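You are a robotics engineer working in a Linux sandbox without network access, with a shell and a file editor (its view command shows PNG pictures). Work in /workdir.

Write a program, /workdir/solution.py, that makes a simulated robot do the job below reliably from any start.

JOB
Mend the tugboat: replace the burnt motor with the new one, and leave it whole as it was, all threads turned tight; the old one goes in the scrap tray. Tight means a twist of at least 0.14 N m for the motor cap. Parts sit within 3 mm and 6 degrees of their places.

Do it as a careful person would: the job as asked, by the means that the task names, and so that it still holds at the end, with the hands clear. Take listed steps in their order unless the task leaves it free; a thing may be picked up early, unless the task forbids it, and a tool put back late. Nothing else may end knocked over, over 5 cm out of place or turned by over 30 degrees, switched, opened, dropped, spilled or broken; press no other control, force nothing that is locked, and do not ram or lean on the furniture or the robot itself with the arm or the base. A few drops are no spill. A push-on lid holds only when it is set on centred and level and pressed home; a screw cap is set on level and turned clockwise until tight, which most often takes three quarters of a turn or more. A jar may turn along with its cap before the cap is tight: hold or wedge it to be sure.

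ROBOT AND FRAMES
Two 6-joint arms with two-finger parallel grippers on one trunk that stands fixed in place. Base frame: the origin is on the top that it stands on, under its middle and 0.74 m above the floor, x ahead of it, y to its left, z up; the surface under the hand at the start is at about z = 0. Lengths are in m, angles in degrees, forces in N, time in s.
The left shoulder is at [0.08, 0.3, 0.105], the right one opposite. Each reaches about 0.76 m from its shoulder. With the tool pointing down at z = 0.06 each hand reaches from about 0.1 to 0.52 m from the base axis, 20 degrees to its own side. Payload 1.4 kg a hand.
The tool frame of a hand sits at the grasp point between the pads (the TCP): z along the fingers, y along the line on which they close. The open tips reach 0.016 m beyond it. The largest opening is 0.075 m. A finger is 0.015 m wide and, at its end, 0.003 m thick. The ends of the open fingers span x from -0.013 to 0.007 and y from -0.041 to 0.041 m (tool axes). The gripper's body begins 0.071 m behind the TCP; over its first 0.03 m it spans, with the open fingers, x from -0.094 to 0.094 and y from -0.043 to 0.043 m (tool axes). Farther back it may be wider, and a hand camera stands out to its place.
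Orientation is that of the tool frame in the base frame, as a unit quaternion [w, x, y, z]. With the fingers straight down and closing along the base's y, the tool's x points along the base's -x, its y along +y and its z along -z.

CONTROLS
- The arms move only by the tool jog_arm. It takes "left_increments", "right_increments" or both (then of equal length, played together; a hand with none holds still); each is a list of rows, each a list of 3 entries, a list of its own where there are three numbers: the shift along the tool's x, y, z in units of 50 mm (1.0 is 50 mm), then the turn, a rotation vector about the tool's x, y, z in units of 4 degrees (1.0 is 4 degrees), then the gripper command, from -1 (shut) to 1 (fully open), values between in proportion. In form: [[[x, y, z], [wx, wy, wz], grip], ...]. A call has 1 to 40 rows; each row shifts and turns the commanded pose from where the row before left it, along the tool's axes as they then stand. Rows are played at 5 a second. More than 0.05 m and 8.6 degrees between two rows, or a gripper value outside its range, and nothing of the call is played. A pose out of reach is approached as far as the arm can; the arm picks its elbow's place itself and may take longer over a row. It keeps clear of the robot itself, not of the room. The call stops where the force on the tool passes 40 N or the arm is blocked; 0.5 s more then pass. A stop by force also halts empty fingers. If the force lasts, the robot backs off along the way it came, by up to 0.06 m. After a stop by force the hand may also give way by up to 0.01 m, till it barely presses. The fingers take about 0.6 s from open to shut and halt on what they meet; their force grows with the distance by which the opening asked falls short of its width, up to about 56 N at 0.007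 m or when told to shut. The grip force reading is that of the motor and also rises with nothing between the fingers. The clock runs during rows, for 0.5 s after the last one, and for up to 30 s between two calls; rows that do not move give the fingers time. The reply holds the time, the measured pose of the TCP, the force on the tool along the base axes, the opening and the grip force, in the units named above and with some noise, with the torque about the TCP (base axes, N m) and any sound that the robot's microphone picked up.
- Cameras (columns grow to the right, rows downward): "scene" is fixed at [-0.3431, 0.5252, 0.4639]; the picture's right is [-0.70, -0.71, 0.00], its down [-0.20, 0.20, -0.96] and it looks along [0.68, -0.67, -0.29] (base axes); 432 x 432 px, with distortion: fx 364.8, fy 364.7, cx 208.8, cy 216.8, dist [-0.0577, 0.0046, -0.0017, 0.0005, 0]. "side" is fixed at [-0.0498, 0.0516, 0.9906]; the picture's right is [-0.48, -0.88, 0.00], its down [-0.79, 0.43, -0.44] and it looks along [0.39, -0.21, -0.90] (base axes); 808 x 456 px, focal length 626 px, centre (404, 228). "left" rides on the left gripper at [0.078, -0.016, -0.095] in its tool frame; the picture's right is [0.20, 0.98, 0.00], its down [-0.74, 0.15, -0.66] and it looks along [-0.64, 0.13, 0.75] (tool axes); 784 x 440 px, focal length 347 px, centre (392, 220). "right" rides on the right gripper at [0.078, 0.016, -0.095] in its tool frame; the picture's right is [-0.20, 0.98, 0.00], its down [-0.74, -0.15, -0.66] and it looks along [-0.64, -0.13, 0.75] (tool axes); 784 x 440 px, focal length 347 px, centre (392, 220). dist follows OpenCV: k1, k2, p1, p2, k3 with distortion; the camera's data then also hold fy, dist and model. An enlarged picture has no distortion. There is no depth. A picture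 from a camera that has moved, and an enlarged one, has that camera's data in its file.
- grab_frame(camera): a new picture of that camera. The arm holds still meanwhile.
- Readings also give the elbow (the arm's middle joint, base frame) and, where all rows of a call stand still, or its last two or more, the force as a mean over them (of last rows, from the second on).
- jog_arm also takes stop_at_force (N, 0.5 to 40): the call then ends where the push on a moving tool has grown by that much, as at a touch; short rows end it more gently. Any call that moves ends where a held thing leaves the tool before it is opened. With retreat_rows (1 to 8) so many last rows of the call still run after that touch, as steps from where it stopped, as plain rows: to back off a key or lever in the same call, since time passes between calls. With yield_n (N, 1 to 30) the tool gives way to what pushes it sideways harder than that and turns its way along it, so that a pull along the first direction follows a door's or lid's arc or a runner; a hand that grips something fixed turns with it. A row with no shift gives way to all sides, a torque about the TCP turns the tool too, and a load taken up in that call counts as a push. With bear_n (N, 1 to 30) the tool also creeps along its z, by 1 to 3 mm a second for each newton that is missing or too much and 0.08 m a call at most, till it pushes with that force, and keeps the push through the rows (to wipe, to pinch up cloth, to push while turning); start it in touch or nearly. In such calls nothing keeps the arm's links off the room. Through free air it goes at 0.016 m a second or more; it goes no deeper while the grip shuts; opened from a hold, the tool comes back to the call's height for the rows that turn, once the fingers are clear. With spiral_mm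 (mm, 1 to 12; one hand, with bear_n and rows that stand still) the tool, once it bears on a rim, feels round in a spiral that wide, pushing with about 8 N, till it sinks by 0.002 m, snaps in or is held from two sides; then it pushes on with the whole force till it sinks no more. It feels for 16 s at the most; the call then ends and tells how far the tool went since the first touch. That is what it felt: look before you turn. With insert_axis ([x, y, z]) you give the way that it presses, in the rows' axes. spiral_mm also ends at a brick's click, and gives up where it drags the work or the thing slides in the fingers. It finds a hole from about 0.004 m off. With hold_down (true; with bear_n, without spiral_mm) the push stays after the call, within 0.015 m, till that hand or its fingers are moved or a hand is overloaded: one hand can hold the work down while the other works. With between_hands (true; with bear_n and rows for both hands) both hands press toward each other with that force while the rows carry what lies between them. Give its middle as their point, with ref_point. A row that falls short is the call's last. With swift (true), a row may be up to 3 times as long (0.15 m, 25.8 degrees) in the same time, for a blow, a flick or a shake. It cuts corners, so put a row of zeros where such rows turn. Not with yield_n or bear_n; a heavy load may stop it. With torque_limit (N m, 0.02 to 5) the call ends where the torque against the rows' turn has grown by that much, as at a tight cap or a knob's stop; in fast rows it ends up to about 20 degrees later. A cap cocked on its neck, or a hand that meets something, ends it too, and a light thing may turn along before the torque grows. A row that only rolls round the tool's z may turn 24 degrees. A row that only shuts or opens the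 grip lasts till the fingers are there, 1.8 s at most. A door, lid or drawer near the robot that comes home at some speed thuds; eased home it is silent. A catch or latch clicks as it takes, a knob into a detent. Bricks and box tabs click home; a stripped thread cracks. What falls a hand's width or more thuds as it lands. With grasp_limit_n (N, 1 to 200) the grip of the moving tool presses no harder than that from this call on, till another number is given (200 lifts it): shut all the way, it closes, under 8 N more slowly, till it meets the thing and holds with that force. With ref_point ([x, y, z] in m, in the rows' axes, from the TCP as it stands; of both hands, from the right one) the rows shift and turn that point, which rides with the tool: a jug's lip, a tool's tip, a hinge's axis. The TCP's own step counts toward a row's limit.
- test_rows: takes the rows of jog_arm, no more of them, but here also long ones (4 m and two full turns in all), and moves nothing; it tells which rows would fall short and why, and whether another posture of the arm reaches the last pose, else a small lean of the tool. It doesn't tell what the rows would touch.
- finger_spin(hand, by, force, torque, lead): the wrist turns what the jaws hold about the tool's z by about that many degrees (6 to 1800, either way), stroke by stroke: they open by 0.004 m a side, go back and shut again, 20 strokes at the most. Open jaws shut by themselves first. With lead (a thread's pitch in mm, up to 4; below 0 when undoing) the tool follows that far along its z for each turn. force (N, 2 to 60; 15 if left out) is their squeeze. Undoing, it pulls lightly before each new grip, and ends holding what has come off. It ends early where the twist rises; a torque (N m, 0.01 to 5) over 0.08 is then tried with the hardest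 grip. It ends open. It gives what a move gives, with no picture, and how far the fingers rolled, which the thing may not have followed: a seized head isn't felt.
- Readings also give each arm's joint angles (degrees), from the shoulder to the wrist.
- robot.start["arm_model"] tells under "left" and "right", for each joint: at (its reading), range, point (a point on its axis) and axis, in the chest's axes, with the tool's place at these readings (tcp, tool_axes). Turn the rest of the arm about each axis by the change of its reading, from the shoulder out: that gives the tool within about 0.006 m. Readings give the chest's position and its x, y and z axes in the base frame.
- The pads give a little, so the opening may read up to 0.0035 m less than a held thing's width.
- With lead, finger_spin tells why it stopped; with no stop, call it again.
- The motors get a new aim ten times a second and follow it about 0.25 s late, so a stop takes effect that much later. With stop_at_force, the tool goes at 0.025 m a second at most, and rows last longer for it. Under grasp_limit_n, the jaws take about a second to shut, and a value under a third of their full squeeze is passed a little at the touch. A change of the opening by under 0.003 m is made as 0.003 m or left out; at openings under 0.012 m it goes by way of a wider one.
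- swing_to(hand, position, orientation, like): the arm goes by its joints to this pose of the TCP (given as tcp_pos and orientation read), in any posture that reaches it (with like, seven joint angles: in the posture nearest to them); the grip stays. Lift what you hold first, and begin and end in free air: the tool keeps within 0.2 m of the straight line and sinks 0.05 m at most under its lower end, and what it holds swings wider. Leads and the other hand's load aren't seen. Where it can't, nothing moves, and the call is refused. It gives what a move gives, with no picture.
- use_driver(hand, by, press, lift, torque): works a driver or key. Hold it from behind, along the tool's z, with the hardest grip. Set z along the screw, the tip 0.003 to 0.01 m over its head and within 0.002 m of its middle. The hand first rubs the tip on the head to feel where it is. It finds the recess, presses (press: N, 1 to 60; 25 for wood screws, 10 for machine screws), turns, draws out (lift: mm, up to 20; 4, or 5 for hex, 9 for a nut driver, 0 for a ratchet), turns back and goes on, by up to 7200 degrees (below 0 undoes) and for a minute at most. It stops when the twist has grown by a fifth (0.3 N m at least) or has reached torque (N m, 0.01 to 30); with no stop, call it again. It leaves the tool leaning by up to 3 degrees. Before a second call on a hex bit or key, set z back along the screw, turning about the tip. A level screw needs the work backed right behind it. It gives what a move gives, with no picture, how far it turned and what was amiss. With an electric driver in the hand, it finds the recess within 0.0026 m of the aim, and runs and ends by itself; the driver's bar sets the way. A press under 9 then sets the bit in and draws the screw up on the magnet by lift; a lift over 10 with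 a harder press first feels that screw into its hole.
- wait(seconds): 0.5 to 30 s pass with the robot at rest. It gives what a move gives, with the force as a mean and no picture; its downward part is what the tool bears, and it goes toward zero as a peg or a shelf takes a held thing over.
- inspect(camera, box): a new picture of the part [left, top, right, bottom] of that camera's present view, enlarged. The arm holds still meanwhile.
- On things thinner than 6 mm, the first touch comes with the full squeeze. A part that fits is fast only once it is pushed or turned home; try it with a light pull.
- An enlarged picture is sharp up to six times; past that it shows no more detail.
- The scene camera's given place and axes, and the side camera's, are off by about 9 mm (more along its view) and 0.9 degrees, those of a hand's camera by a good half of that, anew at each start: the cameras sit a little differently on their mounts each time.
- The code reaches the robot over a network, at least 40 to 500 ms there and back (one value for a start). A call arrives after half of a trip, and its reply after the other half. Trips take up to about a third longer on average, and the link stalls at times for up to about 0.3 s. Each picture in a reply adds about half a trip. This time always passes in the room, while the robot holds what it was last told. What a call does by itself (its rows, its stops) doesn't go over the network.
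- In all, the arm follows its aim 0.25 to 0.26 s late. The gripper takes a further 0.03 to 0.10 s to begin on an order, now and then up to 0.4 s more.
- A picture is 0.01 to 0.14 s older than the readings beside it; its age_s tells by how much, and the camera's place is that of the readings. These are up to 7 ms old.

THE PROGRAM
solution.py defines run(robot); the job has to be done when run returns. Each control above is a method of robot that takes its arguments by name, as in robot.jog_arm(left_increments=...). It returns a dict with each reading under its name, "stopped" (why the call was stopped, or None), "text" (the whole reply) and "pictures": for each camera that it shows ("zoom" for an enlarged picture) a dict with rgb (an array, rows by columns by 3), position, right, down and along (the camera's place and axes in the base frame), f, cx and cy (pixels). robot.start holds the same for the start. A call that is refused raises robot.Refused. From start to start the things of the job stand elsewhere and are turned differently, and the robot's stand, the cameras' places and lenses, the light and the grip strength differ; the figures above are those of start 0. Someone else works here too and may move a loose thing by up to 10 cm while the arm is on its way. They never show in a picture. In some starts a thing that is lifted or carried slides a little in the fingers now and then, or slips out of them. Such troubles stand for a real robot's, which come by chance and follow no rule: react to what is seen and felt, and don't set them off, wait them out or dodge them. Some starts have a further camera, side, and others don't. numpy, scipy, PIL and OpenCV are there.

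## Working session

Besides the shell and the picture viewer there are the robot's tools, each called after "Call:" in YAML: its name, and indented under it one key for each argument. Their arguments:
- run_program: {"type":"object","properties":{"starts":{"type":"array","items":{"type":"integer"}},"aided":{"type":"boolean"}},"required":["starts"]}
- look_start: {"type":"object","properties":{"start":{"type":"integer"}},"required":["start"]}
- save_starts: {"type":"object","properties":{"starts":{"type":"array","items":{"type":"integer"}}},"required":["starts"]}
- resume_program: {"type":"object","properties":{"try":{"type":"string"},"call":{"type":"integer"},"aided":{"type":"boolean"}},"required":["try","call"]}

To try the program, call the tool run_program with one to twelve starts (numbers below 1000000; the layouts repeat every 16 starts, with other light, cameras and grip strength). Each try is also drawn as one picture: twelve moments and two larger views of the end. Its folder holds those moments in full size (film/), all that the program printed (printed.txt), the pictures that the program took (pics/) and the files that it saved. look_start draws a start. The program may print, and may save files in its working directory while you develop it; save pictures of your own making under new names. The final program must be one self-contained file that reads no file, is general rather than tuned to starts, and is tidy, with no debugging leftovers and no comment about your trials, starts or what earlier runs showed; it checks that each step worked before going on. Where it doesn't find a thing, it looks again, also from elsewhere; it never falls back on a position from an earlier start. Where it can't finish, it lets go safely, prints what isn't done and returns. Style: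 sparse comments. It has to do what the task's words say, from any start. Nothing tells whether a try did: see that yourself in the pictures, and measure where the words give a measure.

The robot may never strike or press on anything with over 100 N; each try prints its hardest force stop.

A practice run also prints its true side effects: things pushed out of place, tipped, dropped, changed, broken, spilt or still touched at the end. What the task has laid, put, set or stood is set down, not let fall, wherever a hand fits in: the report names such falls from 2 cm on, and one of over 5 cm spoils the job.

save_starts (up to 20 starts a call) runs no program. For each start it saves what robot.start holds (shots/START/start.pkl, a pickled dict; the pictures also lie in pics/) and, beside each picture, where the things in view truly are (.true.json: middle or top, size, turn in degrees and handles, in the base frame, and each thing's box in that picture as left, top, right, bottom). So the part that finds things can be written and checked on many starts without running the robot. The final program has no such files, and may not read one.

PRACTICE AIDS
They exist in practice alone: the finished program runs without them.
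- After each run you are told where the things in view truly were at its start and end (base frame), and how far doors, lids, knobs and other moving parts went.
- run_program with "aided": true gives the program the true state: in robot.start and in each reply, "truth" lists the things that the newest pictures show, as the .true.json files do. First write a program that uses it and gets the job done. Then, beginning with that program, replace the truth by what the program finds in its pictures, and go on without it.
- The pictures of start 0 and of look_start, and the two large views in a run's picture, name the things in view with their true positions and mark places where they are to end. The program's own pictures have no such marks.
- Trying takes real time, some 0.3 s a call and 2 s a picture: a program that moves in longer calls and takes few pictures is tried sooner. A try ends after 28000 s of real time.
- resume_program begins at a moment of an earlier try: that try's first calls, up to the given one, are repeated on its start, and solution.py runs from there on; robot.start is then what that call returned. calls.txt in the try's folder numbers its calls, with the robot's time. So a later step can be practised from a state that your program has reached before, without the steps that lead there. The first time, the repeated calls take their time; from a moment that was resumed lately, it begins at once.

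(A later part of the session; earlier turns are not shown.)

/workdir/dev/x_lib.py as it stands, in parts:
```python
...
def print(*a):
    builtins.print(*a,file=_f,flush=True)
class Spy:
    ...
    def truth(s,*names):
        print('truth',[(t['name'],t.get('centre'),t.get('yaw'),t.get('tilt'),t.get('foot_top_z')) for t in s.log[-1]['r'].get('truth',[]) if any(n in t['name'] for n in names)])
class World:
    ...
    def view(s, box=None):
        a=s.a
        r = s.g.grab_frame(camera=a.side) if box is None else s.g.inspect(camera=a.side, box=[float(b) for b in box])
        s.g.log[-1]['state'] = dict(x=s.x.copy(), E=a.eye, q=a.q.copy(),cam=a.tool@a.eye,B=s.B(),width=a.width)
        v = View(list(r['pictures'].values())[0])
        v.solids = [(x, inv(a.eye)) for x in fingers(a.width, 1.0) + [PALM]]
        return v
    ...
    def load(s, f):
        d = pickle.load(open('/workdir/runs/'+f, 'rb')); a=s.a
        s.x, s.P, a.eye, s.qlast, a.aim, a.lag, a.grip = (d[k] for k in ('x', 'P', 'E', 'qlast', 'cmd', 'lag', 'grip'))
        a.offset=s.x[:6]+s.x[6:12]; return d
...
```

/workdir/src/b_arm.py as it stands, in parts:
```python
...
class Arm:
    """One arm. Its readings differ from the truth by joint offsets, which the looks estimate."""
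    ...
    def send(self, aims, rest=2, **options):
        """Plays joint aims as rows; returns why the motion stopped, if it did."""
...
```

```bash
cd /workdir; cat src/c_vis.py src/d_model.py
```

```text
class View:
    """A picture, with the camera's pose as the readings give it."""
    def __init__(self, pic):
        R = np.array([pic['right'], pic['down'], pic['along']], float).T
        self.T = pose(Rot.from_matrix(R).as_matrix(), pic['position'])
        self.f, self.c = pic['f'], np.array([pic['cx'], pic['cy']]) - 0.5
        self.img = np.asarray(pic['rgb'], np.float32) / 255
        self.h, self.w = self.img.shape[:2]
        self.soft = cv2.GaussianBlur(self.img, (0, 0), 0.7)
        self.solids = []

    def pixels(self, P):
        return P[..., :2] / np.maximum(P[..., 2:], 1e-4) * self.f + self.c

    def rays(self, uv):
        uv = np.asarray(uv, float)
        return np.concatenate([(uv - self.c) / self.f, np.ones(uv.shape[:-1] + (1,))], -1)

    def inside(self, uv, margin=2):
        return (uv.min(-1) >= margin) & (uv[..., 0] < self.w - margin) & (uv[..., 1] < self.h - margin)

    def sample(self, uv, img=None):
        uv = uv.astype(np.float32)
        return cv2.remap(self.soft if img is None else img, uv[..., 0], uv[..., 1], cv2.INTER_LINEAR, borderMode=cv2.BORDER_REPLICATE)

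class Solid:
    """A convex body of one colour; its corners are given in mm."""
    def __init__(self, corners, colour, edges=True, name=''):
        self.v = np.asarray(corners, float) / 1000
        eq = ConvexHull(self.v).equations
        self.planes = eq[np.unique(eq.round(5), axis=0, return_index=True)[1]]
        self.colour, self.edges, self.name = colour, edges, name

    def depth(self, T, rays):
        """Depth at which each ray from the origin enters the body placed at T."""
        n = self.planes[:, :3] @ T[:3, :3].T
        d = self.planes[:, 3] - n @ T[:3, 3]
        den = rays @ n.T
        t = -d / np.where(np.abs(den) < 1e-12, 1e-12, den)
        enter = np.where(den < 0, t, -np.inf).max(1)
        leave = np.where(den >= 0, t, np.inf).min(1)
        return np.where((enter < leave) & (enter > 0), enter, np.inf)

def prism(outline, z0, z1):
    return [(x, y, z) for z in (z0, z1) for x, y in outline]

def box(x0, x1, y0, y1, z0, z1):
    return prism([(x0, y0), (x1, y0), (x1, y1), (x0, y1)], z0, z1)

def ring(r, z, x=0, y=0, n=24):
    a = np.arange(n) * 2 * np.pi / n
    return [(x + r * c, y + r * s, z) for c, s in zip(np.cos(a), np.sin(a))]

def drum(r, z0, z1, x=0, y=0, n=24):
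    return ring(r, z0, x, y, n) + ring(r, z1, x, y, n)

def first_hit(scene, rays):
    D = np.array([s.depth(T, rays) for s, T in scene] + [np.full(len(rays), 1e3)])
    return D.argmin(0), D.min(0)

class Outline:
    """Points on the visible silhouettes of a model, each with the colour step expected there."""
    def __init__(self, view, model, T, others=(), spacing=5.0, ground=None):
        scene = [(s, T) for s in model] + list(others) + view.solids
        pts, normals, owner, spans = [], [], [], []
        for k, s in enumerate(model):
            P = apply(T, s.v)
            if not s.edges or P[:, 2].min() < 0.01:
                continue
            uv = view.pixels(P)
            a = cv2.convexHull(uv.astype(np.float32), returnPoints=False).ravel()
            b = np.roll(a, -1)
            step = uv[b] - uv[a]
            size = np.hypot(*step.T) + 1e-9
            ends = np.cumsum(size)
            n = int(min(400, max(8, ends[-1] / spacing)))
            at = (np.arange(n) + 0.5) * ends[-1] / n
            i = np.searchsorted(ends, at)
            f = 1 - (ends[i] - at) / size[i]
            f = f * P[a[i], 2] / (f * P[a[i], 2] + (1 - f) * P[b[i], 2])
            pts.append(s.v[a[i]] + f[:, None] * (s.v[b[i]] - s.v[a[i]]))
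            normals.append(np.c_[step[i, 1], -step[i, 0]] / size[i, None])
            owner.append(np.full(n, k))
            spans.append(np.c_[a[i], b[i], f])
        if not pts:
            self.p = np.zeros((0, 3))
            return
        p, normal, owner, spans = map(np.concatenate, (pts, normals, owner, spans))
        P = apply(T, p)
        uv = view.pixels(P)
        ok = view.inside(uv, 3)
        p, normal, owner, spans, P, uv = (x[ok] for x in (p, normal, owner, spans, P, uv))
        offsets = np.array([-0.4, -1.6, 0.4, 1.6])
        hit, depth = first_hit(scene, view.rays(uv + offsets[:, None, None] * normal).reshape(-1, 3))
        hit, depth = hit.reshape(4, -1), depth.reshape(4, -1)
        palette = np.array([s.colour for s, _ in scene] + [ground or MAT], float)
        near, far = palette[hit[:2]], palette[hit[2:]]
        step = near[0] - far[0]
        ok = ((hit[0] == owner) & (depth[2] > P[:, 2] - 0.0015) & (hit[2:] < len(scene) - len(view.solids)).all(0) | (hit[0] == owner) & (hit[2:] == len(scene)).all(0))
        ok &= ~(abs(near[0] - near[1]).sum(1) > 0.05) & ~(abs(far[0] - far[1]).sum(1) > 0.05)
        ok &= ~(norm(step, axis=1) < 0.12)
        self.p, self.normal, self.step, self.owner, self.spans = (x[ok] for x in (p, normal, step, owner, spans))

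    def responses(self, view, T, reach):
        """How well the picture shows the expected step at each offset along the normals."""
        uv = view.pixels(apply(T, self.p))
        k = np.arange(-reach - 2, reach + 2.01, 0.5)
        prof = view.sample(uv[:, None] + k[None, :, None] * self.normal[:, None])
        return k[2:-2], step_score(prof[:, :-4], prof[:, 4:], self.step[:, None]), uv

def step_score(inner, outer, step):
    """The share of an expected colour step that two colours show, whatever the exposure."""
    d = (inner - outer) @ OPPONENT
    e = step @ OPPONENT
    size, seen = norm(e, axis=-1), norm(d, axis=-1)
    along = (d * e).sum(-1) / size
    across = np.sqrt(np.maximum(seen ** 2 - along ** 2, 0))
    return np.where(np.isnan(size), 0.4 * np.tanh(seen / 0.12), (along - 0.5 * across) / size)

OPPONENT = np.array([[0.33, 1.0, 0.5], [0.33, -1.0, 0.5], [0.33, 0.0, -1.0]], np.float32)
TAN, DARK, STEEL, RED = (0.78, 0.66, 0.44), (0.2, 0.2, 0.2), (0.7, 0.7, 0.72), (0.72, 0.17, 0.16)
ANY, CREAM, BRASS = (np.nan,) * 3, (0.75, 0.73, 0.68), (0.65, 0.5, 0.12)
WHITE, YELLOW, MAT, BLUE = (0.8, 0.78, 0.74), (0.75, 0.52, 0.06), (0.35, 0.45, 0.55), (0.1, 0.25, 0.65)

def match(view, edge, T, reach):
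    k, score, uv = edge.responses(view, T, reach)
    peak = (score[:, 1:-1] >= score[:, :-2]) & (score[:, 1:-1] > score[:, 2:])
    worth = np.where(peak, score[:, 1:-1], 0) * np.exp(-0.5 * (k[1:-1] / (reach + 0.5)) ** 2)
    j = worth.argmax(1) + 1
    i = np.arange(len(j))
    a, b, c = score[i, j - 1], score[i, j], score[i, j + 1]
    shift = k[j] + 0.25 * (a - c) / np.minimum(a - 2 * b + c, -1e-9)
    level = max(np.percentile(b, 70), 0.12)
    weight = np.where((worth.max(1) > 0) & (b > 0.25 * level), np.minimum(b / level, 1), 0)
    return uv + np.clip(shift, -reach - 2, reach + 2)[:, None] * edge.normal, weight


def edge_terms(view, edge, T, goal):
    P = apply(T, edge.p)
    res = ((goal - view.pixels(P)) * edge.normal).sum(1)
    g = np.c_[edge.normal, -(edge.normal * P[:, :2]).sum(1) / P[:, 2]] * (view.f / P[:, 2:])
    g = g @ T[:3, :3]
    return res, np.c_[g, np.cross(edge.p, g)]

class Fit:
    """The pose of a model in a camera's frame that lays its outline on the picture's edges."""
    def __init__(self, view, model, T0, spread, others=lambda T: (), reaches=(10, 6, 3, 2), start=None, spacing=5.0, ground=None):
        prior = np.diag(np.asarray(spread, float) ** -2) if np.ndim(spread) == 1 else np.linalg.inv(spread)
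        T = T0 if start is None else start
        self.T, self.share, self.count, self.rms, self.info = T, 0.0, 0, 9.0, prior
        for reach in reaches:
            edge = Outline(view, model, T, others(T), spacing, ground)
            if len(edge.p) < 8:
                self.share = 0.0
                return
            for _ in range(2):
                goal, weight = match(view, edge, T, reach)
                for _ in range(3):
                    res, J = edge_terms(view, edge, T, goal)
                    w = weight / (1 + (res / (0.4 * reach)) ** 2) ** 2 / max(1.0, 0.3 * reach) ** 2
                    H = J.T @ (J * w[:, None])
                    T = twist(T, np.linalg.solve(H + prior, J.T @ (w * res) - prior @ untwist(T0, T)))
        good = (weight > 0) & (np.abs(res) < 1.0)
        self.T, self.info, self.edge, self.goal, self.good = T, H, edge, goal, good
        self.share, self.count = good.mean(), int(good.sum())
        self.rms = np.sqrt(np.mean(res[good] ** 2)) if good.any() else 9.0

def slide(view, model, T, others=(), reach=40, ground=None):
    """Turns the line of sight so that the model's outline falls on the best matching edges."""
    edge = Outline(view, model, T, others, 7.0, ground)
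    if len(edge.p) < 8:
        return T
    uv = view.pixels(apply(T, edge.p))
    small = cv2.GaussianBlur(view.img, (0, 0), 1.5)
    k = np.arange(-reach, reach + 1, 2.0)
    grid = np.stack(np.meshgrid(k, k), -1).reshape(-1, 2)
    at = uv[:, None] + grid
    n = 2.0 * edge.normal[:, None]
    score = np.clip(step_score(view.sample(at - n, small), view.sample(at + n, small), edge.step[:, None]), 0, 0.3).mean(0)
    mid = uv.mean(0)
    a, b = view.rays(mid), view.rays(mid + grid[score.argmax()])
    return pose(rotv(np.cross(a, b) / np.linalg.norm(a) / np.linalg.norm(b))) @ T
def grow(poly, d):
    P = np.array(poly, float)
    e = np.roll(P, -1, 0) - P
    n = np.c_[e[:, 1], -e[:, 0]] / np.hypot(*e.T)[:, None]
    m = np.roll(n, 1, 0)
    return P + d * (n + m) / (1 + (n * m).sum(1))[:, None]

def make_hull():
    half = [(-90.8, 15.7), (-85.2, 27.8), (-72, 35.4), (-30, 37.4), (20.2, 37.4), (52, 33.4), (77.5, 21.6), (95.3, 5.8)]
    deck = [(x, -y) for x, y in half] + [(98.6, 0)] + half[::-1]
    rail = grow(deck, 2.85)
    parts = [Solid(box(-112.1, 112.1, -55.8, 55.8, 0, 9.9), STEEL),
             Solid(prism(deck, 43, 44), TAN),
             Solid(prism(rail, 40, 43.9), DARK),
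             Solid(prism(rail * 0.97, 39, 40) + prism(rail * [0.8, 0.5], 14, 15), RED, False)]
    for s in (-1, 1):
        for x in (-106.6, 106.6):
            parts.append(Solid(drum(3.7, 9.9, 11.6, x, s * 50.3, 12), DARK))
        for x in (-56.3, 50.3):
            parts.append(Solid(box(x - 6, x + 6, s * 32.1, s * 50.2, 45.5, 48.6), STEEL))
            parts.append(Solid(box(x - 6, x + 6, s * 42, s * 50.2, 9.9, 45.5), STEEL, False))
    for x in (-72.4, 76.5):
        parts.append(Solid(drum(4.1, 52.1, 54.1, x, 0, 12), DARK))
        parts.append(Solid(drum(3, 44, 52.1, x, 0, 8), DARK, False))
    return parts

HULL = make_hull()
CABIN = [Solid(box(-37, 37, -27, 27, 89.5, 91.5), RED),
         Solid(box(-35, 35, -26, 26, 44, 89.5), WHITE, False),
         Solid(ring(10, 91.5, -15.1) + ring(9.3, 110, -15.1), YELLOW),
         Solid(drum(9.35, 110, 116, -15.1), DARK)]

def fingers(width, slack=0.0):
    parts = []
    for s in (-1, 1):
        low = [(7, 0, 16), (7, 2.8, 16.5), (-4.2, 0, 16.4), (-4.2, 2, 15.4), (7.3, 0, -11.3), (7.3, 7.5, -11.3), (-45, 0, -32), (-45, 2, -34)]
        high = [(7.3, 0.5, -11.3), (7.3, 7.5, -11.3), (-45, 0.5, -33), (7.7, 22.5, -48), (7.7, 0.5, -48), (-60, 1, -48), (-60, 8, -48)]
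        for shape in (low, high):
            parts.append(Solid([(x, s * (width * 500 + 0.16 + y + (slack if y > 1 else -slack)), z + slack) for x, y, z in shape], DARK))
    return parts

PALM = Solid(box(-100, 12, -70, 70, -80, -36), DARK, False)

def nominal_eye(side):
    s = 1 if side == 'right' else -1
    axes = np.array([[-s * 0.2032, 0.9791, 0], [-0.7386, -s * 0.1534, -0.6564], [-0.6427, -s * 0.1333, 0.7544]])
    return pose(Rot.from_matrix(axes.T).as_matrix(), [0.078, s * 0.016, -0.095])

BROWN, GREY, LIGHT = (0.25, 0.17, 0.14), (0.55, 0.54, 0.5), (0.9, 0.88, 0.84)
def motor_model(can, end):
    return [Solid(drum(2.8, 0.3, 7, n=12), can), Solid(ring(11.3, 7, n=36) + drum(12, 7.7, 28.6, n=36), can),
            Solid(drum(12, 28.6, 32.9, n=36) + ring(11.3, 33.6, n=36), end), Solid(drum(4, 33.6, 35.2), BRASS)]
MOTOR, BURNT = motor_model(ANY, CREAM), motor_model((0.35, 0.2, 0.12), BROWN)
COAMING = [Solid(box(s * 29.5, s * 32, -20.4, 20.4, 44, 47.8), LIGHT) for s in (-1, 1)] + [Solid(box(-29.5, 29.5, s * 20.4, s * 22.9, 44, 47.8), LIGHT) for s in (-1, 1)]
WELL = [Solid(drum(20.2, 44, 54.8, n=36), WHITE), Solid(drum(16.2, 64.4, 64.7, n=36), (1, 0.98, 0.94)), Solid(drum(12.55, 64.7, 64.72, n=36), GREY)]
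CAP = [Solid(drum(19.6, 0, 27.5, n=36) + ring(18.4, 29, n=36), BLUE)]
OPEN = HULL + COAMING + WELL
```

```bash
cd /workdir; cat dev/mk.sh dev/x_lib.py dev/dbg.py dev/sh.py dev/e17.py dev/e18.py
```

```text
cat ../src/a_geo.py ../src/b_arm.py ../src/c_vis.py ../src/d_model.py x_lib.py $1 > ../solution.py

import pickle, time, builtins, traceback
np.set_printoptions(precision=2,suppress=True,linewidth=200)
_f=open('out.txt','w')
def print(*a):
    builtins.print(*a,file=_f,flush=True)
class Spy:
    def __init__(s, robot):
        s.robot=robot; s.start=dict(robot.start); s.Refused=robot.Refused; s.log=[]; s.n=0; s.last=robot.start; s.tag=''; s.verbose=True
        if 'arm_model' not in s.start: s.start['arm_model']=pickle.load(open('/workdir/shots/1/start.pkl','rb'))['arm_model']
    def __getattr__(s,name):
        def call(**kw):
            t=time.time(); r=getattr(s.robot,name)(**kw); s.n+=1
            if 'left_tcp_pos' in r: s.last=r
            d={k:v for k,v in r.items() if k!='pictures'}
            d['pictures']={c:{k:v for k,v in p.items() if k!='rgb'} for c,p in (r.get('pictures') or {}).items()}
            s.log.append(dict(n=s.n,name=name,tag=s.tag,kw=kw,r=d,real=time.time()-t))
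            if 'left_tcp_pos' in r and s.verbose:
                h='left' if 'left_increments' in kw or kw.get('hand')=='left' else 'right'
                extra=[l for l in r['text'].split('\n') if not l.startswith(('left_','right_','chest','time','right joints','left joints'))]
                print(s.n,s.tag,h[0],'t',r['time'],'p',np.array(r[h+'_tcp_pos'])*1e3,'F',np.array(r[h+'_ft_force']),'M',np.array(r[h+'_wrist_torque']),'w',r[h+'_gripper_width'],r[h+'_grip_force'],' | '.join(extra)[:260])
            return r
        return call
    def dump(s): pickle.dump(s.log,open('log.pkl','wb'))
    def truth(s,*names):
        print('truth',[(t['name'],t.get('centre'),t.get('yaw'),t.get('tilt'),t.get('foot_top_z')) for t in s.log[-1]['r'].get('truth',[]) if any(n in t['name'] for n in names)])
class World:
    def __init__(s, g, a, boat):
        s.g = g; s.a=a
        s.x = np.zeros(15); s.x[12:] = boat
        s.P = np.diag([2.0**2] * 6 + [0.3**2] * 6 + [0.01**2, 0.01**2, 3.0**2])
        s.qlast = None
    def B(s, x=None):
        x = s.x if x is None else x
        return pose(rz(x[14]), [x[12], x[13], 0])
    def tool(s, x):
        return s.a.chain.fk(s.a.q + x[:6] + x[6:12])
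    def view(s, box=None):
        a=s.a
        r = s.g.grab_frame(camera=a.side) if box is None else s.g.inspect(camera=a.side, box=[float(b) for b in box])
        s.g.log[-1]['state'] = dict(x=s.x.copy(), E=a.eye, q=a.q.copy(),cam=a.tool@a.eye,B=s.B(),width=a.width)
        v = View(list(r['pictures'].values())[0])
        v.solids = [(x, inv(a.eye)) for x in fingers(a.width, 1.0) + [PALM]]
        return v
    def zoom(s,p,half=140):
        a=s.a; P=apply(inv(a.tool@a.eye),p); u=P[:2]/P[2]*347+[392,220]; hy=half*440/784
        u=np.clip(u,[half,hy],[784-half,440-hy]); return s.view([u[0]-half,u[1]-hy,u[0]+half,u[1]+hy])
    def look(s, model, others=(), first=False):
        v = s.view(); a=s.a
        pred = lambda x: inv(s.tool(x) @ a.eye) @ s.B(x)
        if s.qlast is not None:
            rho = np.exp(-np.linalg.norm((a.q - s.qlast) * [1, 1, 1, 1, 1, 0.3]) / 40)
            F = np.diag([1] * 6 + [rho] * 6 + [1] * 3)
            s.x = F @ s.x; s.P = F @ s.P @ F + np.diag([0] * 6 + [0.09 * (1 - rho**2) + 0.1**2] * 6 + [0] * 3)
        s.qlast = a.q.copy()
        T0 = pred(s.x)
        v.solids = v.solids + list(others)
        f = Fit(v, model, T0, [0.02] * 3 + [0.08] * 3, start=slide(v, model, T0) if first else None, reaches=(14, 10, 6, 3, 2) if first else (10, 6, 3, 2))
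        before = a.tool
        if f.share > 0.4:
            x0 = s.x.copy()
            for _ in range(3):
                r = untwist(f.T, pred(s.x))
                J = np.array([(untwist(f.T, pred(s.x + 1e-4 * e)) - r) / 1e-4 for e in np.eye(15)]).T
                Pi = np.linalg.inv(s.P); H = J.T @ f.info @ J
                s.x = s.x - np.linalg.solve(H + Pi, J.T @ f.info @ r + Pi @ (s.x - x0))
            s.P = np.linalg.inv(H + Pi)
        a.offset=s.x[:6]+s.x[6:12]; now=a.tool
        print('look', round(f.share, 2), f.count, 'innov', ((now[:3, 3] - before[:3, 3]) * 1e3).round(1), 'tool in boat', ((inv(s.B()) @ now)[:3, 3] * 1e3).round(1), 'z axis',np.degrees(now[:2,2]))
        return v, f
    def save(s,**kw):
        a=s.a
        pickle.dump(dict(x=s.x, P=s.P, E=a.eye, qlast=s.qlast, cmd=a.aim, lag=a.lag, grip=a.grip,**kw), open(f'state{s.g.n}.pkl', 'wb'))
        print('saved state at call', s.g.n)
    def load(s, f):
        d = pickle.load(open('/workdir/runs/'+f, 'rb')); a=s.a
        s.x, s.P, a.eye, s.qlast, a.aim, a.lag, a.grip = (d[k] for k in ('x', 'P', 'E', 'qlast', 'cmd', 'lag', 'grip'))
        a.offset=s.x[:6]+s.x[6:12]; return d
    def goto(s,T,**kw):
        a=s.a; q=a.joints(T); assert a.chain.room(q)>0,q
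        n=int(abs(q-a.q).max()/6)+2
        return a.follow(np.linspace(a.q,q,n)[1:],learn=True,**kw)
def run(robot):
    g=Spy(robot)
    try: main(g)
    except Exception: print(traceback.format_exc())
    g.dump()
def shrink(v,k):
    s=View.__new__(View); s.__dict__=dict(v.__dict__); s.img=cv2.resize(v.img,None,fx=1/k,fy=1/k,interpolation=cv2.INTER_AREA); s.h,s.w=s.img.shape[:2]
    s.soft=cv2.GaussianBlur(s.img,(0,0),0.7); s.f=v.f/k; s.c=(v.c+0.5)/k-0.5; return s
def locate(w,model,M,spread,mid=0.0176,half=90,reach=30,free=True):
    a=w.a; v=w.zoom((M@shift(z=mid))[:3,3],half); cam=a.tool@a.eye; T0=inv(cam)@M; s=shrink(v,4)
    f=Fit(s,model,T0,spread,start=slide(s,model,T0,reach=reach,ground=ANY) if reach else None,ground=ANY,spacing=3,reaches=(6,4,3,2))
    f=Fit(shrink(v,2),model,T0,spread,start=f.T,ground=ANY,spacing=4,reaches=(3,2,2))
    print('locate',round(f.share,2),f.count,untwist(T0,f.T)*1e3); return cam@f.T
import json,pickle,glob,os
for _n in sorted(glob.glob('/workdir/src/[a-y]_*.py')): exec(compile(open(_n).read(),_n,'exec'))
from PIL import Image
def load_run(d):
    d=d if os.path.isdir(d) else '/workdir/runs/'+d
    log=pickle.load(open(d+'/log.pkl','rb'))
    files=sorted((f for f in glob.glob(d+'/pics/*.png') if not os.path.basename(f).startswith('000')),key=lambda f:int(os.path.basename(f).split('_')[0]))
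    n=sum(len(l['r']['pictures']) for l in log); files=files[-n:]
    out=[];last=None;k=0
    for l in log:
        if 'left_tcp_pos' in l['r']: last=l['r']
        for c,p in l['r']['pictures'].items():
            p=dict(p); p['rgb']=np.array(Image.open(files[k]).convert('RGB')); p['file']=files[k]; k+=1
            out.append((l,last,p))
    return log,out
def draw(view,fits,scale=1,gain=True):
    a=view.img/np.percentile(view.img,99)
    o=(np.clip(a,0,1)**0.8*255).astype('uint8')
    o=cv2.resize(o,None,fx=scale,fy=scale,interpolation=cv2.INTER_CUBIC)
    for f in fits:
        if not hasattr(f,'edge'): continue
        uv=view.pixels(apply(f.T,f.edge.p))
        for p,g in zip(uv,f.good):
            cv2.circle(o,tuple(((p+0.5)*scale*16-8).astype(int)),16,(0,255,0) if g else (255,0,255),-1,cv2.LINE_AA,4)
    return o
def wire(o,view,scene,scale=1,col=(0,255,255)):
    for s,T in scene:
        P=apply(T,s.v)
        if P[:,2].min()<0.001: continue
        hull=cv2.convexHull(((view.pixels(P)+0.5)*scale-0.5).astype('f4'))
        cv2.polylines(o,[(hull*16).astype('i4')],True,col,1,cv2.LINE_AA,4)
def sheet(ims,cols,out='/tmp/a.png'):
    h=max(i.shape[0] for i in ims);w=max(i.shape[1] for i in ims)
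    M=np.zeros((h*((len(ims)+cols-1)//cols),w*cols,3),'uint8')
    for k,i in enumerate(ims): M[h*(k//cols):h*(k//cols)+i.shape[0],w*(k%cols):w*(k%cols)+i.shape[1]]=i
    Image.fromarray(M).save(out)
np.set_printoptions(precision=2,suppress=True,linewidth=160)
import sys
exec(open('/workdir/dev/dbg.py').read())
cols=int(sys.argv[1]);sc=float(sys.argv[2]);ims=[]
for f in sys.argv[3:]:
    a=np.array(Image.open(f).convert('RGB'))/255.
    a=(np.clip(a/np.percentile(a,99.5),0,1)**0.85*255).astype('uint8')
    ims.append(cv2.resize(a,None,fx=sc,fy=sc,interpolation=cv2.INTER_AREA))
sheet(ims,cols)
def main(g):
    a = Arm(g,'right'); w = World(g, a, [0.297, -0.11, -90]); H=w.load('020_start1/state15.pkl')['H']; a.aim=a.q.copy()
    a.fingers(0.04); w.zoom(w.B()[:3,3]+[0,0,0.07],80); g.truth('new')
    a.line(shift(z=0.05)@a.tool); locate(w,MOTOR,w.B()@shift(z=0.0454),[0.003,0.003,0.01,0.03,0.03,0.001],reach=10); g.truth('new')
    g.verbose=False
    a.fingers(0.075)
    D = lambda x,y,z,yaw=0: pose(rz(yaw) @ DOWN, [x,y,z])
    w.goto(D(0.29,-0.2,0.15,30)); w.goto(D(0.29,-0.282,0.06,30))
    C=shift(0.29,-0.282,0); sp=[0.01]*3+[0.02,0.02,0.001]
    C=locate(w,CAP,C,sp,0.015,130); GC=pose(rz(30)@DOWN,[0,0,0.023]); a.settle(C@GC,tries=2); C=locate(w,CAP,C,sp,0.015,130,0); print(C[:3,3])
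    a.fingers(0,25); a.line(shift(z=0.11)@a.tool); H=inv(GC)
    hand=lambda: inv(a.tool)@locate(w,CAP,a.tool@H,[0.003,0.003,0.003,0.02,0.02,0.001],0.015,150,0)
    H=hand()
    W=lambda z,yaw,dx=0,dy=0: w.B()@pose(rz(yaw+60),[dx,dy,z])@inv(H)
    look=lambda: w.look(OPEN[:-2],[(s,inv(a.eye)@H) for s in CAP]+[(s,inv(a.tool@a.eye)@w.B()@shift(z=0.0454)) for s in MOTOR])
    rel=lambda: print('cap in boat',(inv(w.B())@a.tool@H)[:3,3]*1e3,np.degrees((inv(w.B())@a.tool@H)[:2,2]))
    w.goto(W(0.105,60)); a.follow(a.joints(np.array([W(0.1,y) for y in range(60,146,5)])),learn=True); look(); a.settle(W(0.088,145),tries=2); look(); a.settle(W(0.070,145)); look(); H=hand(); a.settle(W(0.069,145)); look(); rel(); g.truth('cap')
    w.save(H=H); g.verbose=True
    a.line(W(0.052,145),step=0.002,stop_at_force=6); look(); rel(); g.truth('cap'); w.save(H=H)
    for yaw in range(120,-56,-25):
        a.follow(a.joints(np.array([W(0.058,y) for y in np.linspace(yaw+20,yaw,5)]))); look(); rel(); g.truth('cap')
    w.save(H=H)
    a.line(W(0.072,yaw),step=0.004); rel()
def main(g):
    a = Arm(g,'right'); w = World(g, a, [0.297, -0.11, -90]); H=w.load('022_start1/state45.pkl')['H']
    G = lambda z, yaw=0: pose(rz(yaw) @ DOWN, w.B()[:3,3]+[0, 0, z])
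    z=0.083
    for stroke in range(6):
        a.fingers(0.055); a.follow(a.joints(G(z,np.linspace(-45,145,26))),learn=True); w.look(HULL+COAMING); a.settle(G(z,145),tries=1); a.fingers(0,25); g.truth('cap'); w.save()
        z-=0.001
        s=a.follow(a.joints(G(z,np.linspace(140,-50,36))),torque_limit=0.1); print(a.q); w.look(HULL+COAMING); g.truth('cap')
        if s: break
    w.save()
    yaw=heading(-a.tool[:3,0])
    for k in range(14):
        yaw-=1.5 if k<8 else 4; q=a.joints(G(a.tool[2,3],yaw)); a.follow([q]); print('wound',a.aim[5]-a.q[5],a.q[5])
        if k%2: w.view(); g.truth('cap')
        if a.heard: break
```

View /workdir/start0/pics/000_scene.png

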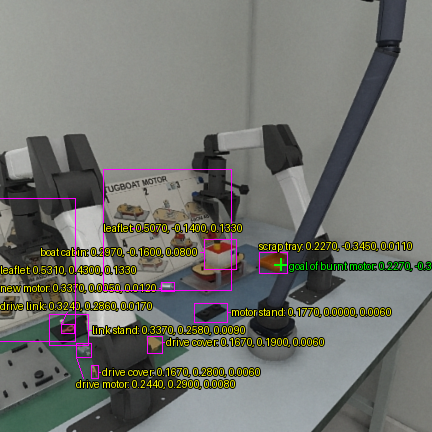

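View /workdir/start0/pics/000_side.png

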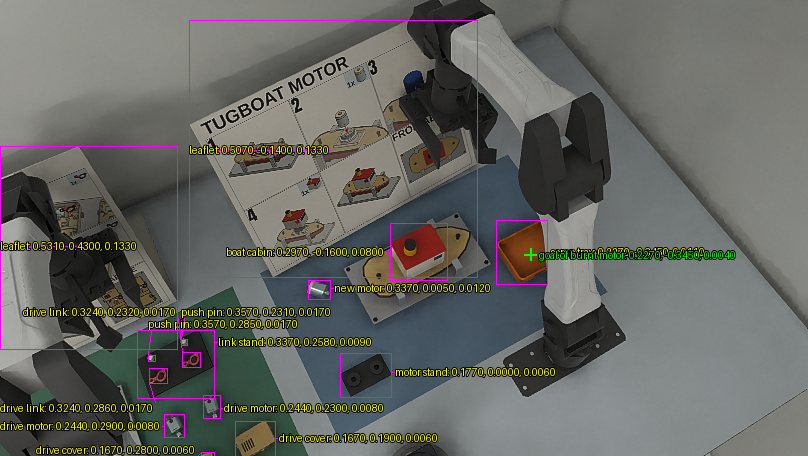

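```bash
cd /workdir; tail -40 runs/023_start1/out.txt | cut -c1-250; ls runs/023_start1; cat shots/1/pics/000_scene.true.json 2>/dev/null | head -c 5000; ls shots/1 shots/1/pics; cat dev/e15.py dev/e8.py dev/e9.py
```

```text
34  r t 710.6 p [ 294.5 -104.3   78.7] F [0.8 1.7 1.9] M [ 0.19 -0.57 -0.16] w 0.0383 24.8 stopped in row 12 (right hand): the torque grew by the amount asked; the commanded pose is now the measured one
[ 45.36  14.03  99.26  66.02  89.55 -44.15]
look 0.73 295 innov [0.4 1.5 0.1] tool in boat [-2.1 -0.1 78. ] z axis [-0.02 -0.95]
truth [('motor cap', [0.297, -0.11, 0.071], 99.0, 0, [0.056, 0.085])]
saved state at call 35
36  r t 712.6 p [ 295.4 -105.5   78.7] F [6.7 7.1 3.4] M [-0.35  0.47 -0.02] w 0.0383 25.4 
wound 2.448083904705044 -44.667829252951925
37  r t 713.9 p [ 294.7 -106.3   77.9] F [-5.5 -2.4 -1.1] M [-0.21  0.21  0.17] w 0.0383 25.0 
wound 3.799759554070434 -44.66497021733592
truth [('motor cap', [0.297, -0.11, 0.071], 98.0, 0, [0.056, 0.085])]
39  r t 715.8 p [ 294.8 -106.2   77.9] F [-4.1 -3.6 -0.3] M [-0.21  0.41  0.13] w 0.0383 25.2 
wound 3.8749721405590662 -43.388475103546426
40  r t 717.1 p [ 294.8 -106.2   77.9] F [-3.3 -3.  -0.2] M [-0.23  0.52  0.13] w 0.0383 24.7 
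wound 3.9653011420036606 -42.12983063561373
truth [('motor cap', [0.297, -0.11, 0.071], 96.0, 0, [0.056, 0.085])]
42  r t 718.9 p [ 295.  -106.2   77.8] F [-3.  -3.7  0. ] M [-0.11  0.29  0.08] w 0.0383 25.2 
wound 3.570447711245272 -40.38864552831842
43  r t 720.3 p [ 295.  -106.1   77.8] F [-2.7 -2.5  0.1] M [-0.24  0.53  0.13] w 0.0383 25.1 
wound 3.790694170342178 -39.2651099922863
truth [('motor cap', [0.297, -0.11, 0.071], 92.0, 0, [0.056, 0.085])]
45  r t 722.1 p [ 295.  -106.2   77.8] F [-5.2 -2.9  0.8] M [ 0.02 -0.01  0.11] w 0.0383 25.2 
wound 3.4390959959466585 -37.57218772781551
46  r t 723.5 p [ 295.  -106.2   77.8] F [-3.7 -4.3 -0.9] M [0.   0.07 0.13] w 0.0383 24.9 
wound 3.751255352167142 -36.54538946389551
truth [('motor cap', [0.297, -0.11, 0.071], 89.0, 0, [0.056, 0.085])]
48  r t 725.3 p [ 294.9 -106.3   77.7] F [-5.5 -3.7  0.3] M [-0.04  0.    0.09] w 0.0383 25.6 
wound 3.720775267541324 -32.95523350145645
49  r t 726.7 p [ 295.2 -106.3   77.5] F [-6.5 -3.4 -0.5] M [-0.01 -0.16  0.07] w 0.0383 25.0 
wound 3.5319599053004183 -29.221208717312845
truth [('motor cap', [0.297, -0.11, 0.071], 81.0, 0, [0.056, 0.085])]
51  r t 728.5 p [ 295.2 -106.3   77.5] F [-5.  -3.5  0. ] M [-0.09  0.04  0.16] w 0.0383 25.3 
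wound 3.6734820791503395 -25.83028993102566
52  r t 729.9 p [ 295.4 -106.3   77.3] F [-6.5 -3.7  0.8] M [-0.08 -0.01  0.16] w 0.0383 25.6 
wound 3.9028956045548924 -22.53834950136361
truth [('motor cap', [0.297, -0.11, 0.071], 73.0, 0, [0.056, 0.085])]
54  r t 731.7 p [ 295.5 -106.2   77.2] F [-5.9 -4.5  0.1] M [-0.07 -0.01  0.22] w 0.0383 25.0 
wound 4.269132272355261 -19.39265307061963
55  r t 733.0 p [ 295.6 -106.2   77.1] F [-6.8 -4.6  0.5] M [ 0.11 -0.09  0.25] w 0.0383 25.0 
wound 4.217520939594047 -15.836877032122024
truth [('motor cap', [0.297, -0.11, 0.071], 65.0, 0, [0.056, 0.085])]
calls.txt
film
film.png
log.pkl
out.txt
pics
printed.txt
solution.py
state12.pkl
state19.pkl
state26.pkl
state33.pkl
state35.pkl
state5.pkl
{"time_s": 0.0, "things": [{"name": "new motor", "centre": [0.138, -0.001, 0.012], "size": [0.024, 0.024, 0.035], "yaw": -52.0, "tilt": 90, "foot_top_z": [-0.005, 0.028], "box": [215, 283, 228, 295]}, {"name": "boat cabin", "centre": [0.297, -0.11, 0.08], "size": [0.074, 0.054, 0.072], "yaw": -90.0, "tilt": 0, "foot_top_z": [0.044, 0.116], "box": [142, 229, 169, 263]}, {"name": "scrap tray", "top": [0.194, -0.107, 0.004], "size": [0.088, 0.068], "yaw": 93.0}, {"name": "push pin", "centre": [0.357, 0.281, 0.017], "size": [0.008, 0.008, 0.013], "yaw": -90.0, "tilt": 0, "foot_top_z": [0.01, 0.023], "box": [86, 335, 92, 342]}, {"name": "push pin", "centre": [0.357, 0.335, 0.017], "size": [0.008, 0.008, 0.013], "yaw": -90.0, "tilt": 0, "foot_top_z": [0.01, 0.023], "box": [78, 349, 83, 356]}, {"name": "drive link", "centre": [0.324, 0.282, 0.017], "size": [0.028, 0.019, 0.003], "yaw": -90.0, "tilt": 0, "foot_top_z": [0.015, 0.018], "box": [105, 336, 114, 345]}, {"name": "link stand", "centre": [0.337, 0.308, 0.009], "size": [0.104, 0.068, 0.018], "yaw":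 -90.0, "tilt": 0, "foot_top_z": [0.0, 0.018], "box": [68, 337, 124, 372]}, {"name": "drive link", "centre": [0.324, 0.336, 0.017], "size": [0.028, 0.019, 0.003], "yaw": -90.0, "tilt": 0, "foot_top_z": [0.015, 0.018], "box": [96, 350, 107, 359]}, {"name": "drive motor", "centre": [0.244, 0.28, 0.008], "size": [0.02, 0.037, 0.015], "yaw": -94.0, "tilt": 0, "foot_top_z": [0.0, 0.015], "box": [144, 340, 166, 352]}, {"name": "drive motor", "centre": [0.244, 0.34, 0.008], "size": [0.02, 0.037, 0.015], "yaw": -84.0, "tilt": 0, "foot_top_z": [0.0, 0.015], "box": [138, 356, 162, 369]}, {"name": "leaflet", "centre": [0.531, 0.48, 0.133], "size": [0.42, 0.193, 0.265], "yaw": -90.0, "tilt": 0, "foot_top_z": [0.0, 0.265], "box": [-18, 241, 48, 427]}, {"name": "drive cover", "centre": [0.167, 0.33, 0.006], "size": [0.056, 0.037, 0.012], "yaw": -94.0, "tilt": 0, "foot_top_z": [0.0, 0.013], "box": [185, 351, 211, 374]}, {"name": "drive cover", "centre": [0.167, 0.24, 0.006], "size": [0.056, 0.037, 0.012], "yaw": -87.0, "tilt": 0, "foot_top_z": [0.0, 0.013], "box": [191, 330, 212, 349]}, {"name": "scrap tray", "centre": [0.194, -0.107, 0.011], "size": [0.1, 0.08, 0.022], "yaw": 93.0, "tilt": 0, "foot_top_z": [0.0, 0.022], "box": [182, 262, 217, 284]}, {"name": "leaflet", "centre": [0.516, -0.015, 0.133], "size": [0.42, 0.193, 0.265], "yaw": -92.0, "tilt": 0, "foot_top_z": [0.0, 0.265], "box": [-15, 158, 119, 328]}, {"name": "motor stand", "centre": [0.177, 0.05, 0.006], "size": [0.072, 0.04, 0.012], "yaw": -90.0, "tilt": 0, "foot_top_z": [0.0, 0.012], "box": [192, 292, 213, 309]}]}shots/1:
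pics
start.pkl

shots/1/pics:
000_left.json
000_left.png
000_left.true.json
000_right.json
000_right.png
000_right.true.json
000_scene.json
000_scene.png
000_scene.true.json
000_side.json
000_side.png
000_side.true.json
def main(g):
    a = Arm(g,'right'); w = World(g, a, [0.297, -0.11, -90]); H=w.load('018_start1/state11.pkl')['H']
    hand=lambda: inv(a.tool)@locate(w,MOTOR,a.tool@H,[0.003,0.001,0.003,0.01,0.02,0.001],reach=0,half=80)
    W=lambda z,yaw=142,dx=0,dy=0: w.B()@pose(rz(yaw+90),[dx,dy,z])@inv(H)
    look=lambda: w.look(OPEN,[(s,inv(a.eye)@H) for s in MOTOR])
    w.goto(pose(ry(-20)@DOWN,[0.3,-0.3,0.17])); w.goto(W(0.13)); a.line(W(0.09)); look(); H=hand()
    a.settle(W(0.063)); look(); H=hand(); a.settle(W(0.062)); look(); w.zoom(w.B()[:3,3]+[0,0,0.07],80); g.truth('new'); w.save(H=H)
    rel=lambda: print('motor in boat',(inv(w.B())@a.tool@H)[:3,3]*1e3,np.degrees((inv(w.B())@a.tool@H)[:2,2]))
    rel()
    a.line(W(0.048),step=0.002,stop_at_force=5); look(); rel(); g.truth('new')
    a.line(W(0.063),step=0.004); a.settle(W(0.061,dx=0.002,dy=0.0015)); look(); rel()
    down=(a.tool[:3,:3].T@[0,0,-1]).tolist()
    a.send([],rest=10,bear_n=6,spiral_mm=4,insert_axis=down); print(g.last['text'][-400:]); look(); rel(); H=hand(); rel(); g.truth('new')
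    a.send([],rest=3); a.fingers(0.04); rel(); w.zoom(w.B()[:3,3]+[0,0,0.07],80); g.truth('new'); w.save()
def tr(r,*names):
    print([(t['name'],t.get('centre'),t.get('yaw'),t.get('tilt'),t.get('foot_top_z')) for t in r.get('truth',[]) if any(n in t['name'] for n in names)])
def main(robot):
    g = Rig(robot); h='right'; a = Arm(g, h); w = World(g, [0.297, -0.11, -90])
    w.load(a,'/workdir/runs/011_start1/state9.pkl')
    np.set_printoptions(precision=2,suppress=True)
    CAP=[Solid(drum(19.3,56,84,n=36),BLUE)]
    G = lambda z, yaw=0: pose(rz(yaw) @ DOWN, w.B()[:3,3]+[0, 0, z])
    def cap(v,f):
        c=Fit(v,CAP,f.T,[0.003]*3+[0.003]*2+[1e-4],others=lambda T:[(s,f.T) for s in HULL],reaches=(8,5,3,2))
        print('cap',c.share,untwist(f.T,c.T)*1e3)
    for stroke in range(2):
        w.go(a, G(0.076,-50), 'back', tries=2); cap(*w.look(a,HULL))
        w.go(a, G(0.076,-50), 'back', tries=2); print(a.q)
        a.grip=-1; a.play([],hold=7,grasp_limit_n=25); g.show(h,'grip')
        for yaw in range(-25,151,25):
            w.go(a,G(0.076,yaw),'turn',hold=1); g.show(h); 
            if yaw%50==0: cap(*w.look(a,HULL)); tr(g.log[-1]['r'],'cap')
        w.save(a)
        w.go(a,G(0.084,150),'pull',step=0.002,stop_at_force=6); g.show(h); cap(*w.look(a,HULL)); tr(g.log[-1]['r'],'cap')
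        if w.tool(a)[2,3]>0.082: break
        a.cmd=a.q.copy()
        a.grip=0.6; a.play([],hold=4)
    w.save(a)
CAP=[Solid(drum(19.3,56,84,n=36),BLUE)]
def main(g):
    a = Arm(g,'right'); w = World(g, a, [0.297, -0.11, -90]); w.load('013_start1/state47.pkl')
    G = lambda z, yaw=0: pose(rz(yaw) @ DOWN, w.B()[:3,3]+[0, 0, z])
    yaw=150; z=0.0805
    def pull():
        a.line(G(z+0.010,yaw),step=0.005); w.look(HULL); g.truth('cap')
        if a.tool[2,3]>z+0.005: return True
        a.line(G(z,yaw),step=0.005)
    off=pull()
    for stroke in range(4):
        if off: break
        g.verbose=False
        a.fingers(0.06)
        a.follow(a.joints(G(z,np.linspace(145,-50,20))),learn=True)
        w.look(HULL); a.settle(G(z,-50))
        a.fingers(0,25)
        for yaw in range(0,151,50):
            z+=0.0003
            g.verbose=False
            a.follow(a.joints(G(z,np.linspace(yaw-45,yaw,8)))); g.verbose=True
            off=pull()
            if off: break
    w.save()
    if not off: return
    for z in (0.1,0.115,0.135):
        a.line(G(z,yaw),step=0.005); w.look(HULL); w.zoom(w.B()[:3,3]+[0,0,0.07])
    w.save()
```

```bash
cd /workdir/dev; cat > e19.py <<'EOF'
def main(g):
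    a = Arm(g,'right'); w = World(g, a, [0.297, -0.11, -90]); w.load('023_start1/state35.pkl')
    log=pickle.load(open('/workdir/runs/023_start1/log.pkl','rb'))
    a.aim=a.q.copy(); a.aim[5]+=4.2
    g.verbose=False
    for k in range(30):
        q=a.aim.copy(); q[5]+=3; a.send([q]); w.view() if k%2 else 0
        print('wound',round(a.aim[5]-a.q[5],2),round(a.q[5],2),a.torque,a.force,a.heard)
        if k%2: g.truth('cap')
        if a.heard: break
EOF
sh mk.sh e19.py; tail -3 ../runs/023_start1/calls.txt
```

```text
434 731.7 s jog_arm
435 733.0 s jog_arm
436 733.3 s grab_frame
```

Call:
resume_program:
  try: "023_start1"
  call: 436
  aided: true

```text
start 1: the program ran to its end; ended at 782 s after 45 calls; force stops 0; side effects: tug cap is still touched; picture: runs/024_start1/film.png
truly, at the start (base frame, m): new motor middle [0.138, -0.001, 0.012], turned -52.0 degrees; boat cabin middle [0.297, -0.11, 0.08], turned -90.0 degrees; scrap tray top [0.194, -0.107, 0.004], turned 93.0 degrees; push pin middle [0.357, 0.281, 0.017], turned -90.0 degrees; push pin middle [0.357, 0.335, 0.017], turned -90.0 degrees; drive link middle [0.324, 0.282, 0.017], turned -90.0 degrees; link stand middle [0.337, 0.308, 0.009], turned -90.0 degrees; drive link middle [0.324, 0.336, 0.017], turned -90.0 degrees; drive motor middle [0.244, 0.28, 0.008], turned -94.0 degrees; drive motor middle [0.244, 0.34, 0.008], turned -84.0 degrees; leaflet middle [0.531, 0.48, 0.133], turned -90.0 degrees; drive cover middle [0.167, 0.33, 0.006], turned -94.0 degrees; drive cover middle [0.167, 0.24, 0.006], turned -87.0 degrees; scrap tray middle [0.194, -0.107, 0.011], turned 93.0 degrees; leaflet middle [0.516, -0.015, 0.133], turned -92.0 degrees; motor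 stand middle [0.177, 0.05, 0.006], turned -90.0 degrees
truly, at the end (base frame, m): motor cap middle [0.297, -0.11, 0.071], turned 52.0 degrees; boat cabin middle [0.201, -0.244, 0.036], turned -90.0 degrees; burnt motor middle [0.197, -0.11, 0.022], turned -70.0 degrees; scrap tray top [0.194, -0.107, 0.004], turned 93.0 degrees; push pin middle [0.357, 0.281, 0.017], turned -90.0 degrees; push pin middle [0.357, 0.335, 0.017], turned -90.0 degrees; scrap tray middle [0.194, -0.107, 0.011], turned 93.0 degrees; drive link middle [0.324, 0.282, 0.017], turned -90.0 degrees; link stand middle [0.337, 0.308, 0.009], turned -90.0 degrees; drive link middle [0.324, 0.336, 0.017], turned -90.0 degrees; drive motor middle [0.244, 0.28, 0.008], turned -94.0 degrees; drive motor middle [0.244, 0.34, 0.008], turned -84.0 degrees; motor stand middle [0.177, 0.05, 0.006], turned -90.0 degrees; leaflet middle [0.531, 0.48, 0.133], turned -90.0 degrees; leaflet middle [0.516, -0.015, 0.133], turned -92.0 degrees; drive cover middle [0.167, 0.33, 0.006], turned -94.0 degrees
```

```bash
cd /workdir; cat runs/024_start1/out.txt | cut -c1-200; cat runs/024_start1/printed.txt | head; grep -h "cap" runs/01[1-3]_start1/out.txt runs/01[1-3]_start1/printed.txt | head -8 | cut -c1-200
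```

```text
wound 4.93 -13.41 [0.15 0.09 0.33] [-4.1 -4.4  1. ] 
wound 5.27 -10.74 [0.14 0.42 0.35] [-3.7 -4.9 -0.1] 
truth [('motor cap', [0.297, -0.11, 0.071], 60.0, 0, [0.056, 0.085])]
wound 5.59 -8.07 [0.26 0.48 0.34] [-2.1 -4.5  0.5] 
wound 5.52 -5.0 [0.44 0.41 0.35] [-3.6 -6.3 -0.3] 
truth [('motor cap', [0.297, -0.11, 0.071], 54.0, 0, [0.056, 0.085])]
wound 6.27 -2.75 [0.41 0.43 0.44] [-2.1 -5.5  1.1] 
wound 7.27 -0.75 [0.24 0.44 0.61] [-0.2 -6.3 -0.2] 
truth [('motor cap', [0.297, -0.11, 0.071], 52.0, 0, [0.056, 0.085])]
wound 8.12 1.4 [0.15 0.62 0.74] [ 0.5 -5.5  0.6] 
wound 7.33 5.19 [0.43 0.42 0.56] [ 0.1 -6.9 -1.1] 
truth [('motor cap', [0.297, -0.11, 0.071], 52.0, 0, [0.056, 0.085])]
wound 7.38 8.14 [0.57 0.4  0.47] [-0.2 -7.9  0.1] 
wound 7.72 10.81 [0.6  0.44 0.55] [ 1.4 -8.2  0.2] 
truth [('motor cap', [0.297, -0.11, 0.071], 52.0, 0, [0.056, 0.085])]
wound 8.01 13.51 [0.58 0.36 0.58] [ 1.5 -8.3  0.6] 
wound 8.32 16.2 [0.64 0.39 0.59] [ 1.7 -9.2  0. ] 
truth [('motor cap', [0.297, -0.11, 0.071], 52.0, 0, [0.056, 0.085])]
wound 7.39 20.13 [0.59 0.31 0.44] [ 2.  -8.1  1.2] 
wound 7.15 23.37 [0.58 0.35 0.37] [ 4.  -7.2  3.5] 
truth [('motor cap', [0.297, -0.11, 0.071], 52.0, 0, [0.056, 0.085])]
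wound 7.75 25.77 [0.57 0.3  0.42] [  1.5 -10.4   1.4] 
wound 7.96 28.56 [0.68 0.26 0.49] [  2.4 -10.    1.9] 
truth [('motor cap', [0.297, -0.11, 0.071], 52.0, 0, [0.056, 0.085])]
wound 8.28 31.24 [0.69 0.3  0.52] [  2.9 -11.5   2.9] 
wound 8.2 34.32 [0.74 0.25 0.47] [  1.8 -11.9   0.5] 
truth [('motor cap', [0.297, -0.11, 0.071], 52.0, 0, [0.056, 0.085])]
wound 7.36 38.17 [0.71 0.11 0.35] [ 2.4 -9.9  2.3] 
wound 7.98 40.54 [0.72 0.14 0.45] [  0.8 -13.    0.4] 
truth [('motor cap', [0.297, -0.11, 0.071], 52.0, 0, [0.056, 0.085])]
wound 8.09 43.43 [0.71 0.12 0.48] [  3.2 -11.6   2.2] 
wound 7.83 46.69 [0.77 0.   0.34] [  2.  -11.1   2.4] 
truth [('motor cap', [0.297, -0.11, 0.071], 52.0, 0, [0.056, 0.085])]
wound 8.6 48.92 [0.63 0.02 0.49] [  1.6 -11.4   1.6] 
wound 7.21 53.31 [ 0.64 -0.12  0.32] [  2.5 -10.7   2.8] 
truth [('motor cap', [0.297, -0.11, 0.071], 52.0, 0, [0.056, 0.085])]
wound 7.84 55.69 [ 0.62 -0.08  0.43] [  1.7 -10.9   2.8] 
wound 8.38 58.14 [ 0.63 -0.02  0.53] [  3.5 -11.3   3.9] 
truth [('motor cap', [0.297, -0.11, 0.071], 52.0, 0, [0.056, 0.085])]
wound 6.16 63.36 [ 0.45 -0.26  0.14] [ -0.2 -10.6   3.4] 
wound 6.2 66.33 [ 0.4  -0.21  0.21] [  0.7 -11.5   4.6] 
truth [('motor cap', [0.297, -0.11, 0.071], 52.0, 0, [0.056, 0.085])]
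wound 5.74 69.78 [ 0.39 -0.33  0.11] [ 1.6 -9.8  5. ] 
wound 5.69 72.83 [ 0.32 -0.29  0.13] [ 1.3 -9.9  5.5] 
truth [('motor cap', [0.297, -0.11, 0.071], 52.0, 0, [0.056, 0.085])]
cap 0.859375 [-1.07 -0.57  0.93  0.16 -0.26  0.  ]
cap 0.8292682926829268 [ 0.58  0.35 -0.62 -0.05 -0.04  0.  ]
[('motor cap', [0.297, -0.11, 0.071], -42.0, 0, [0.056, 0.085])]
cap 0.7368421052631579 [ 0.81 -0.48  1.67 -0.06  0.14 -0.  ]
[('motor cap', [0.297, -0.11, 0.071], 9.0, 0, [0.057, 0.086])]
cap 0.825 [ 0.55 -0.    1.04  0.04  0.    0.  ]
[('motor cap', [0.297, -0.11, 0.071], 59.0, 0, [0.057, 0.086])]
cap 0.9473684210526315 [0.8  0.89 2.19 0.04 0.09 0.  ]
```

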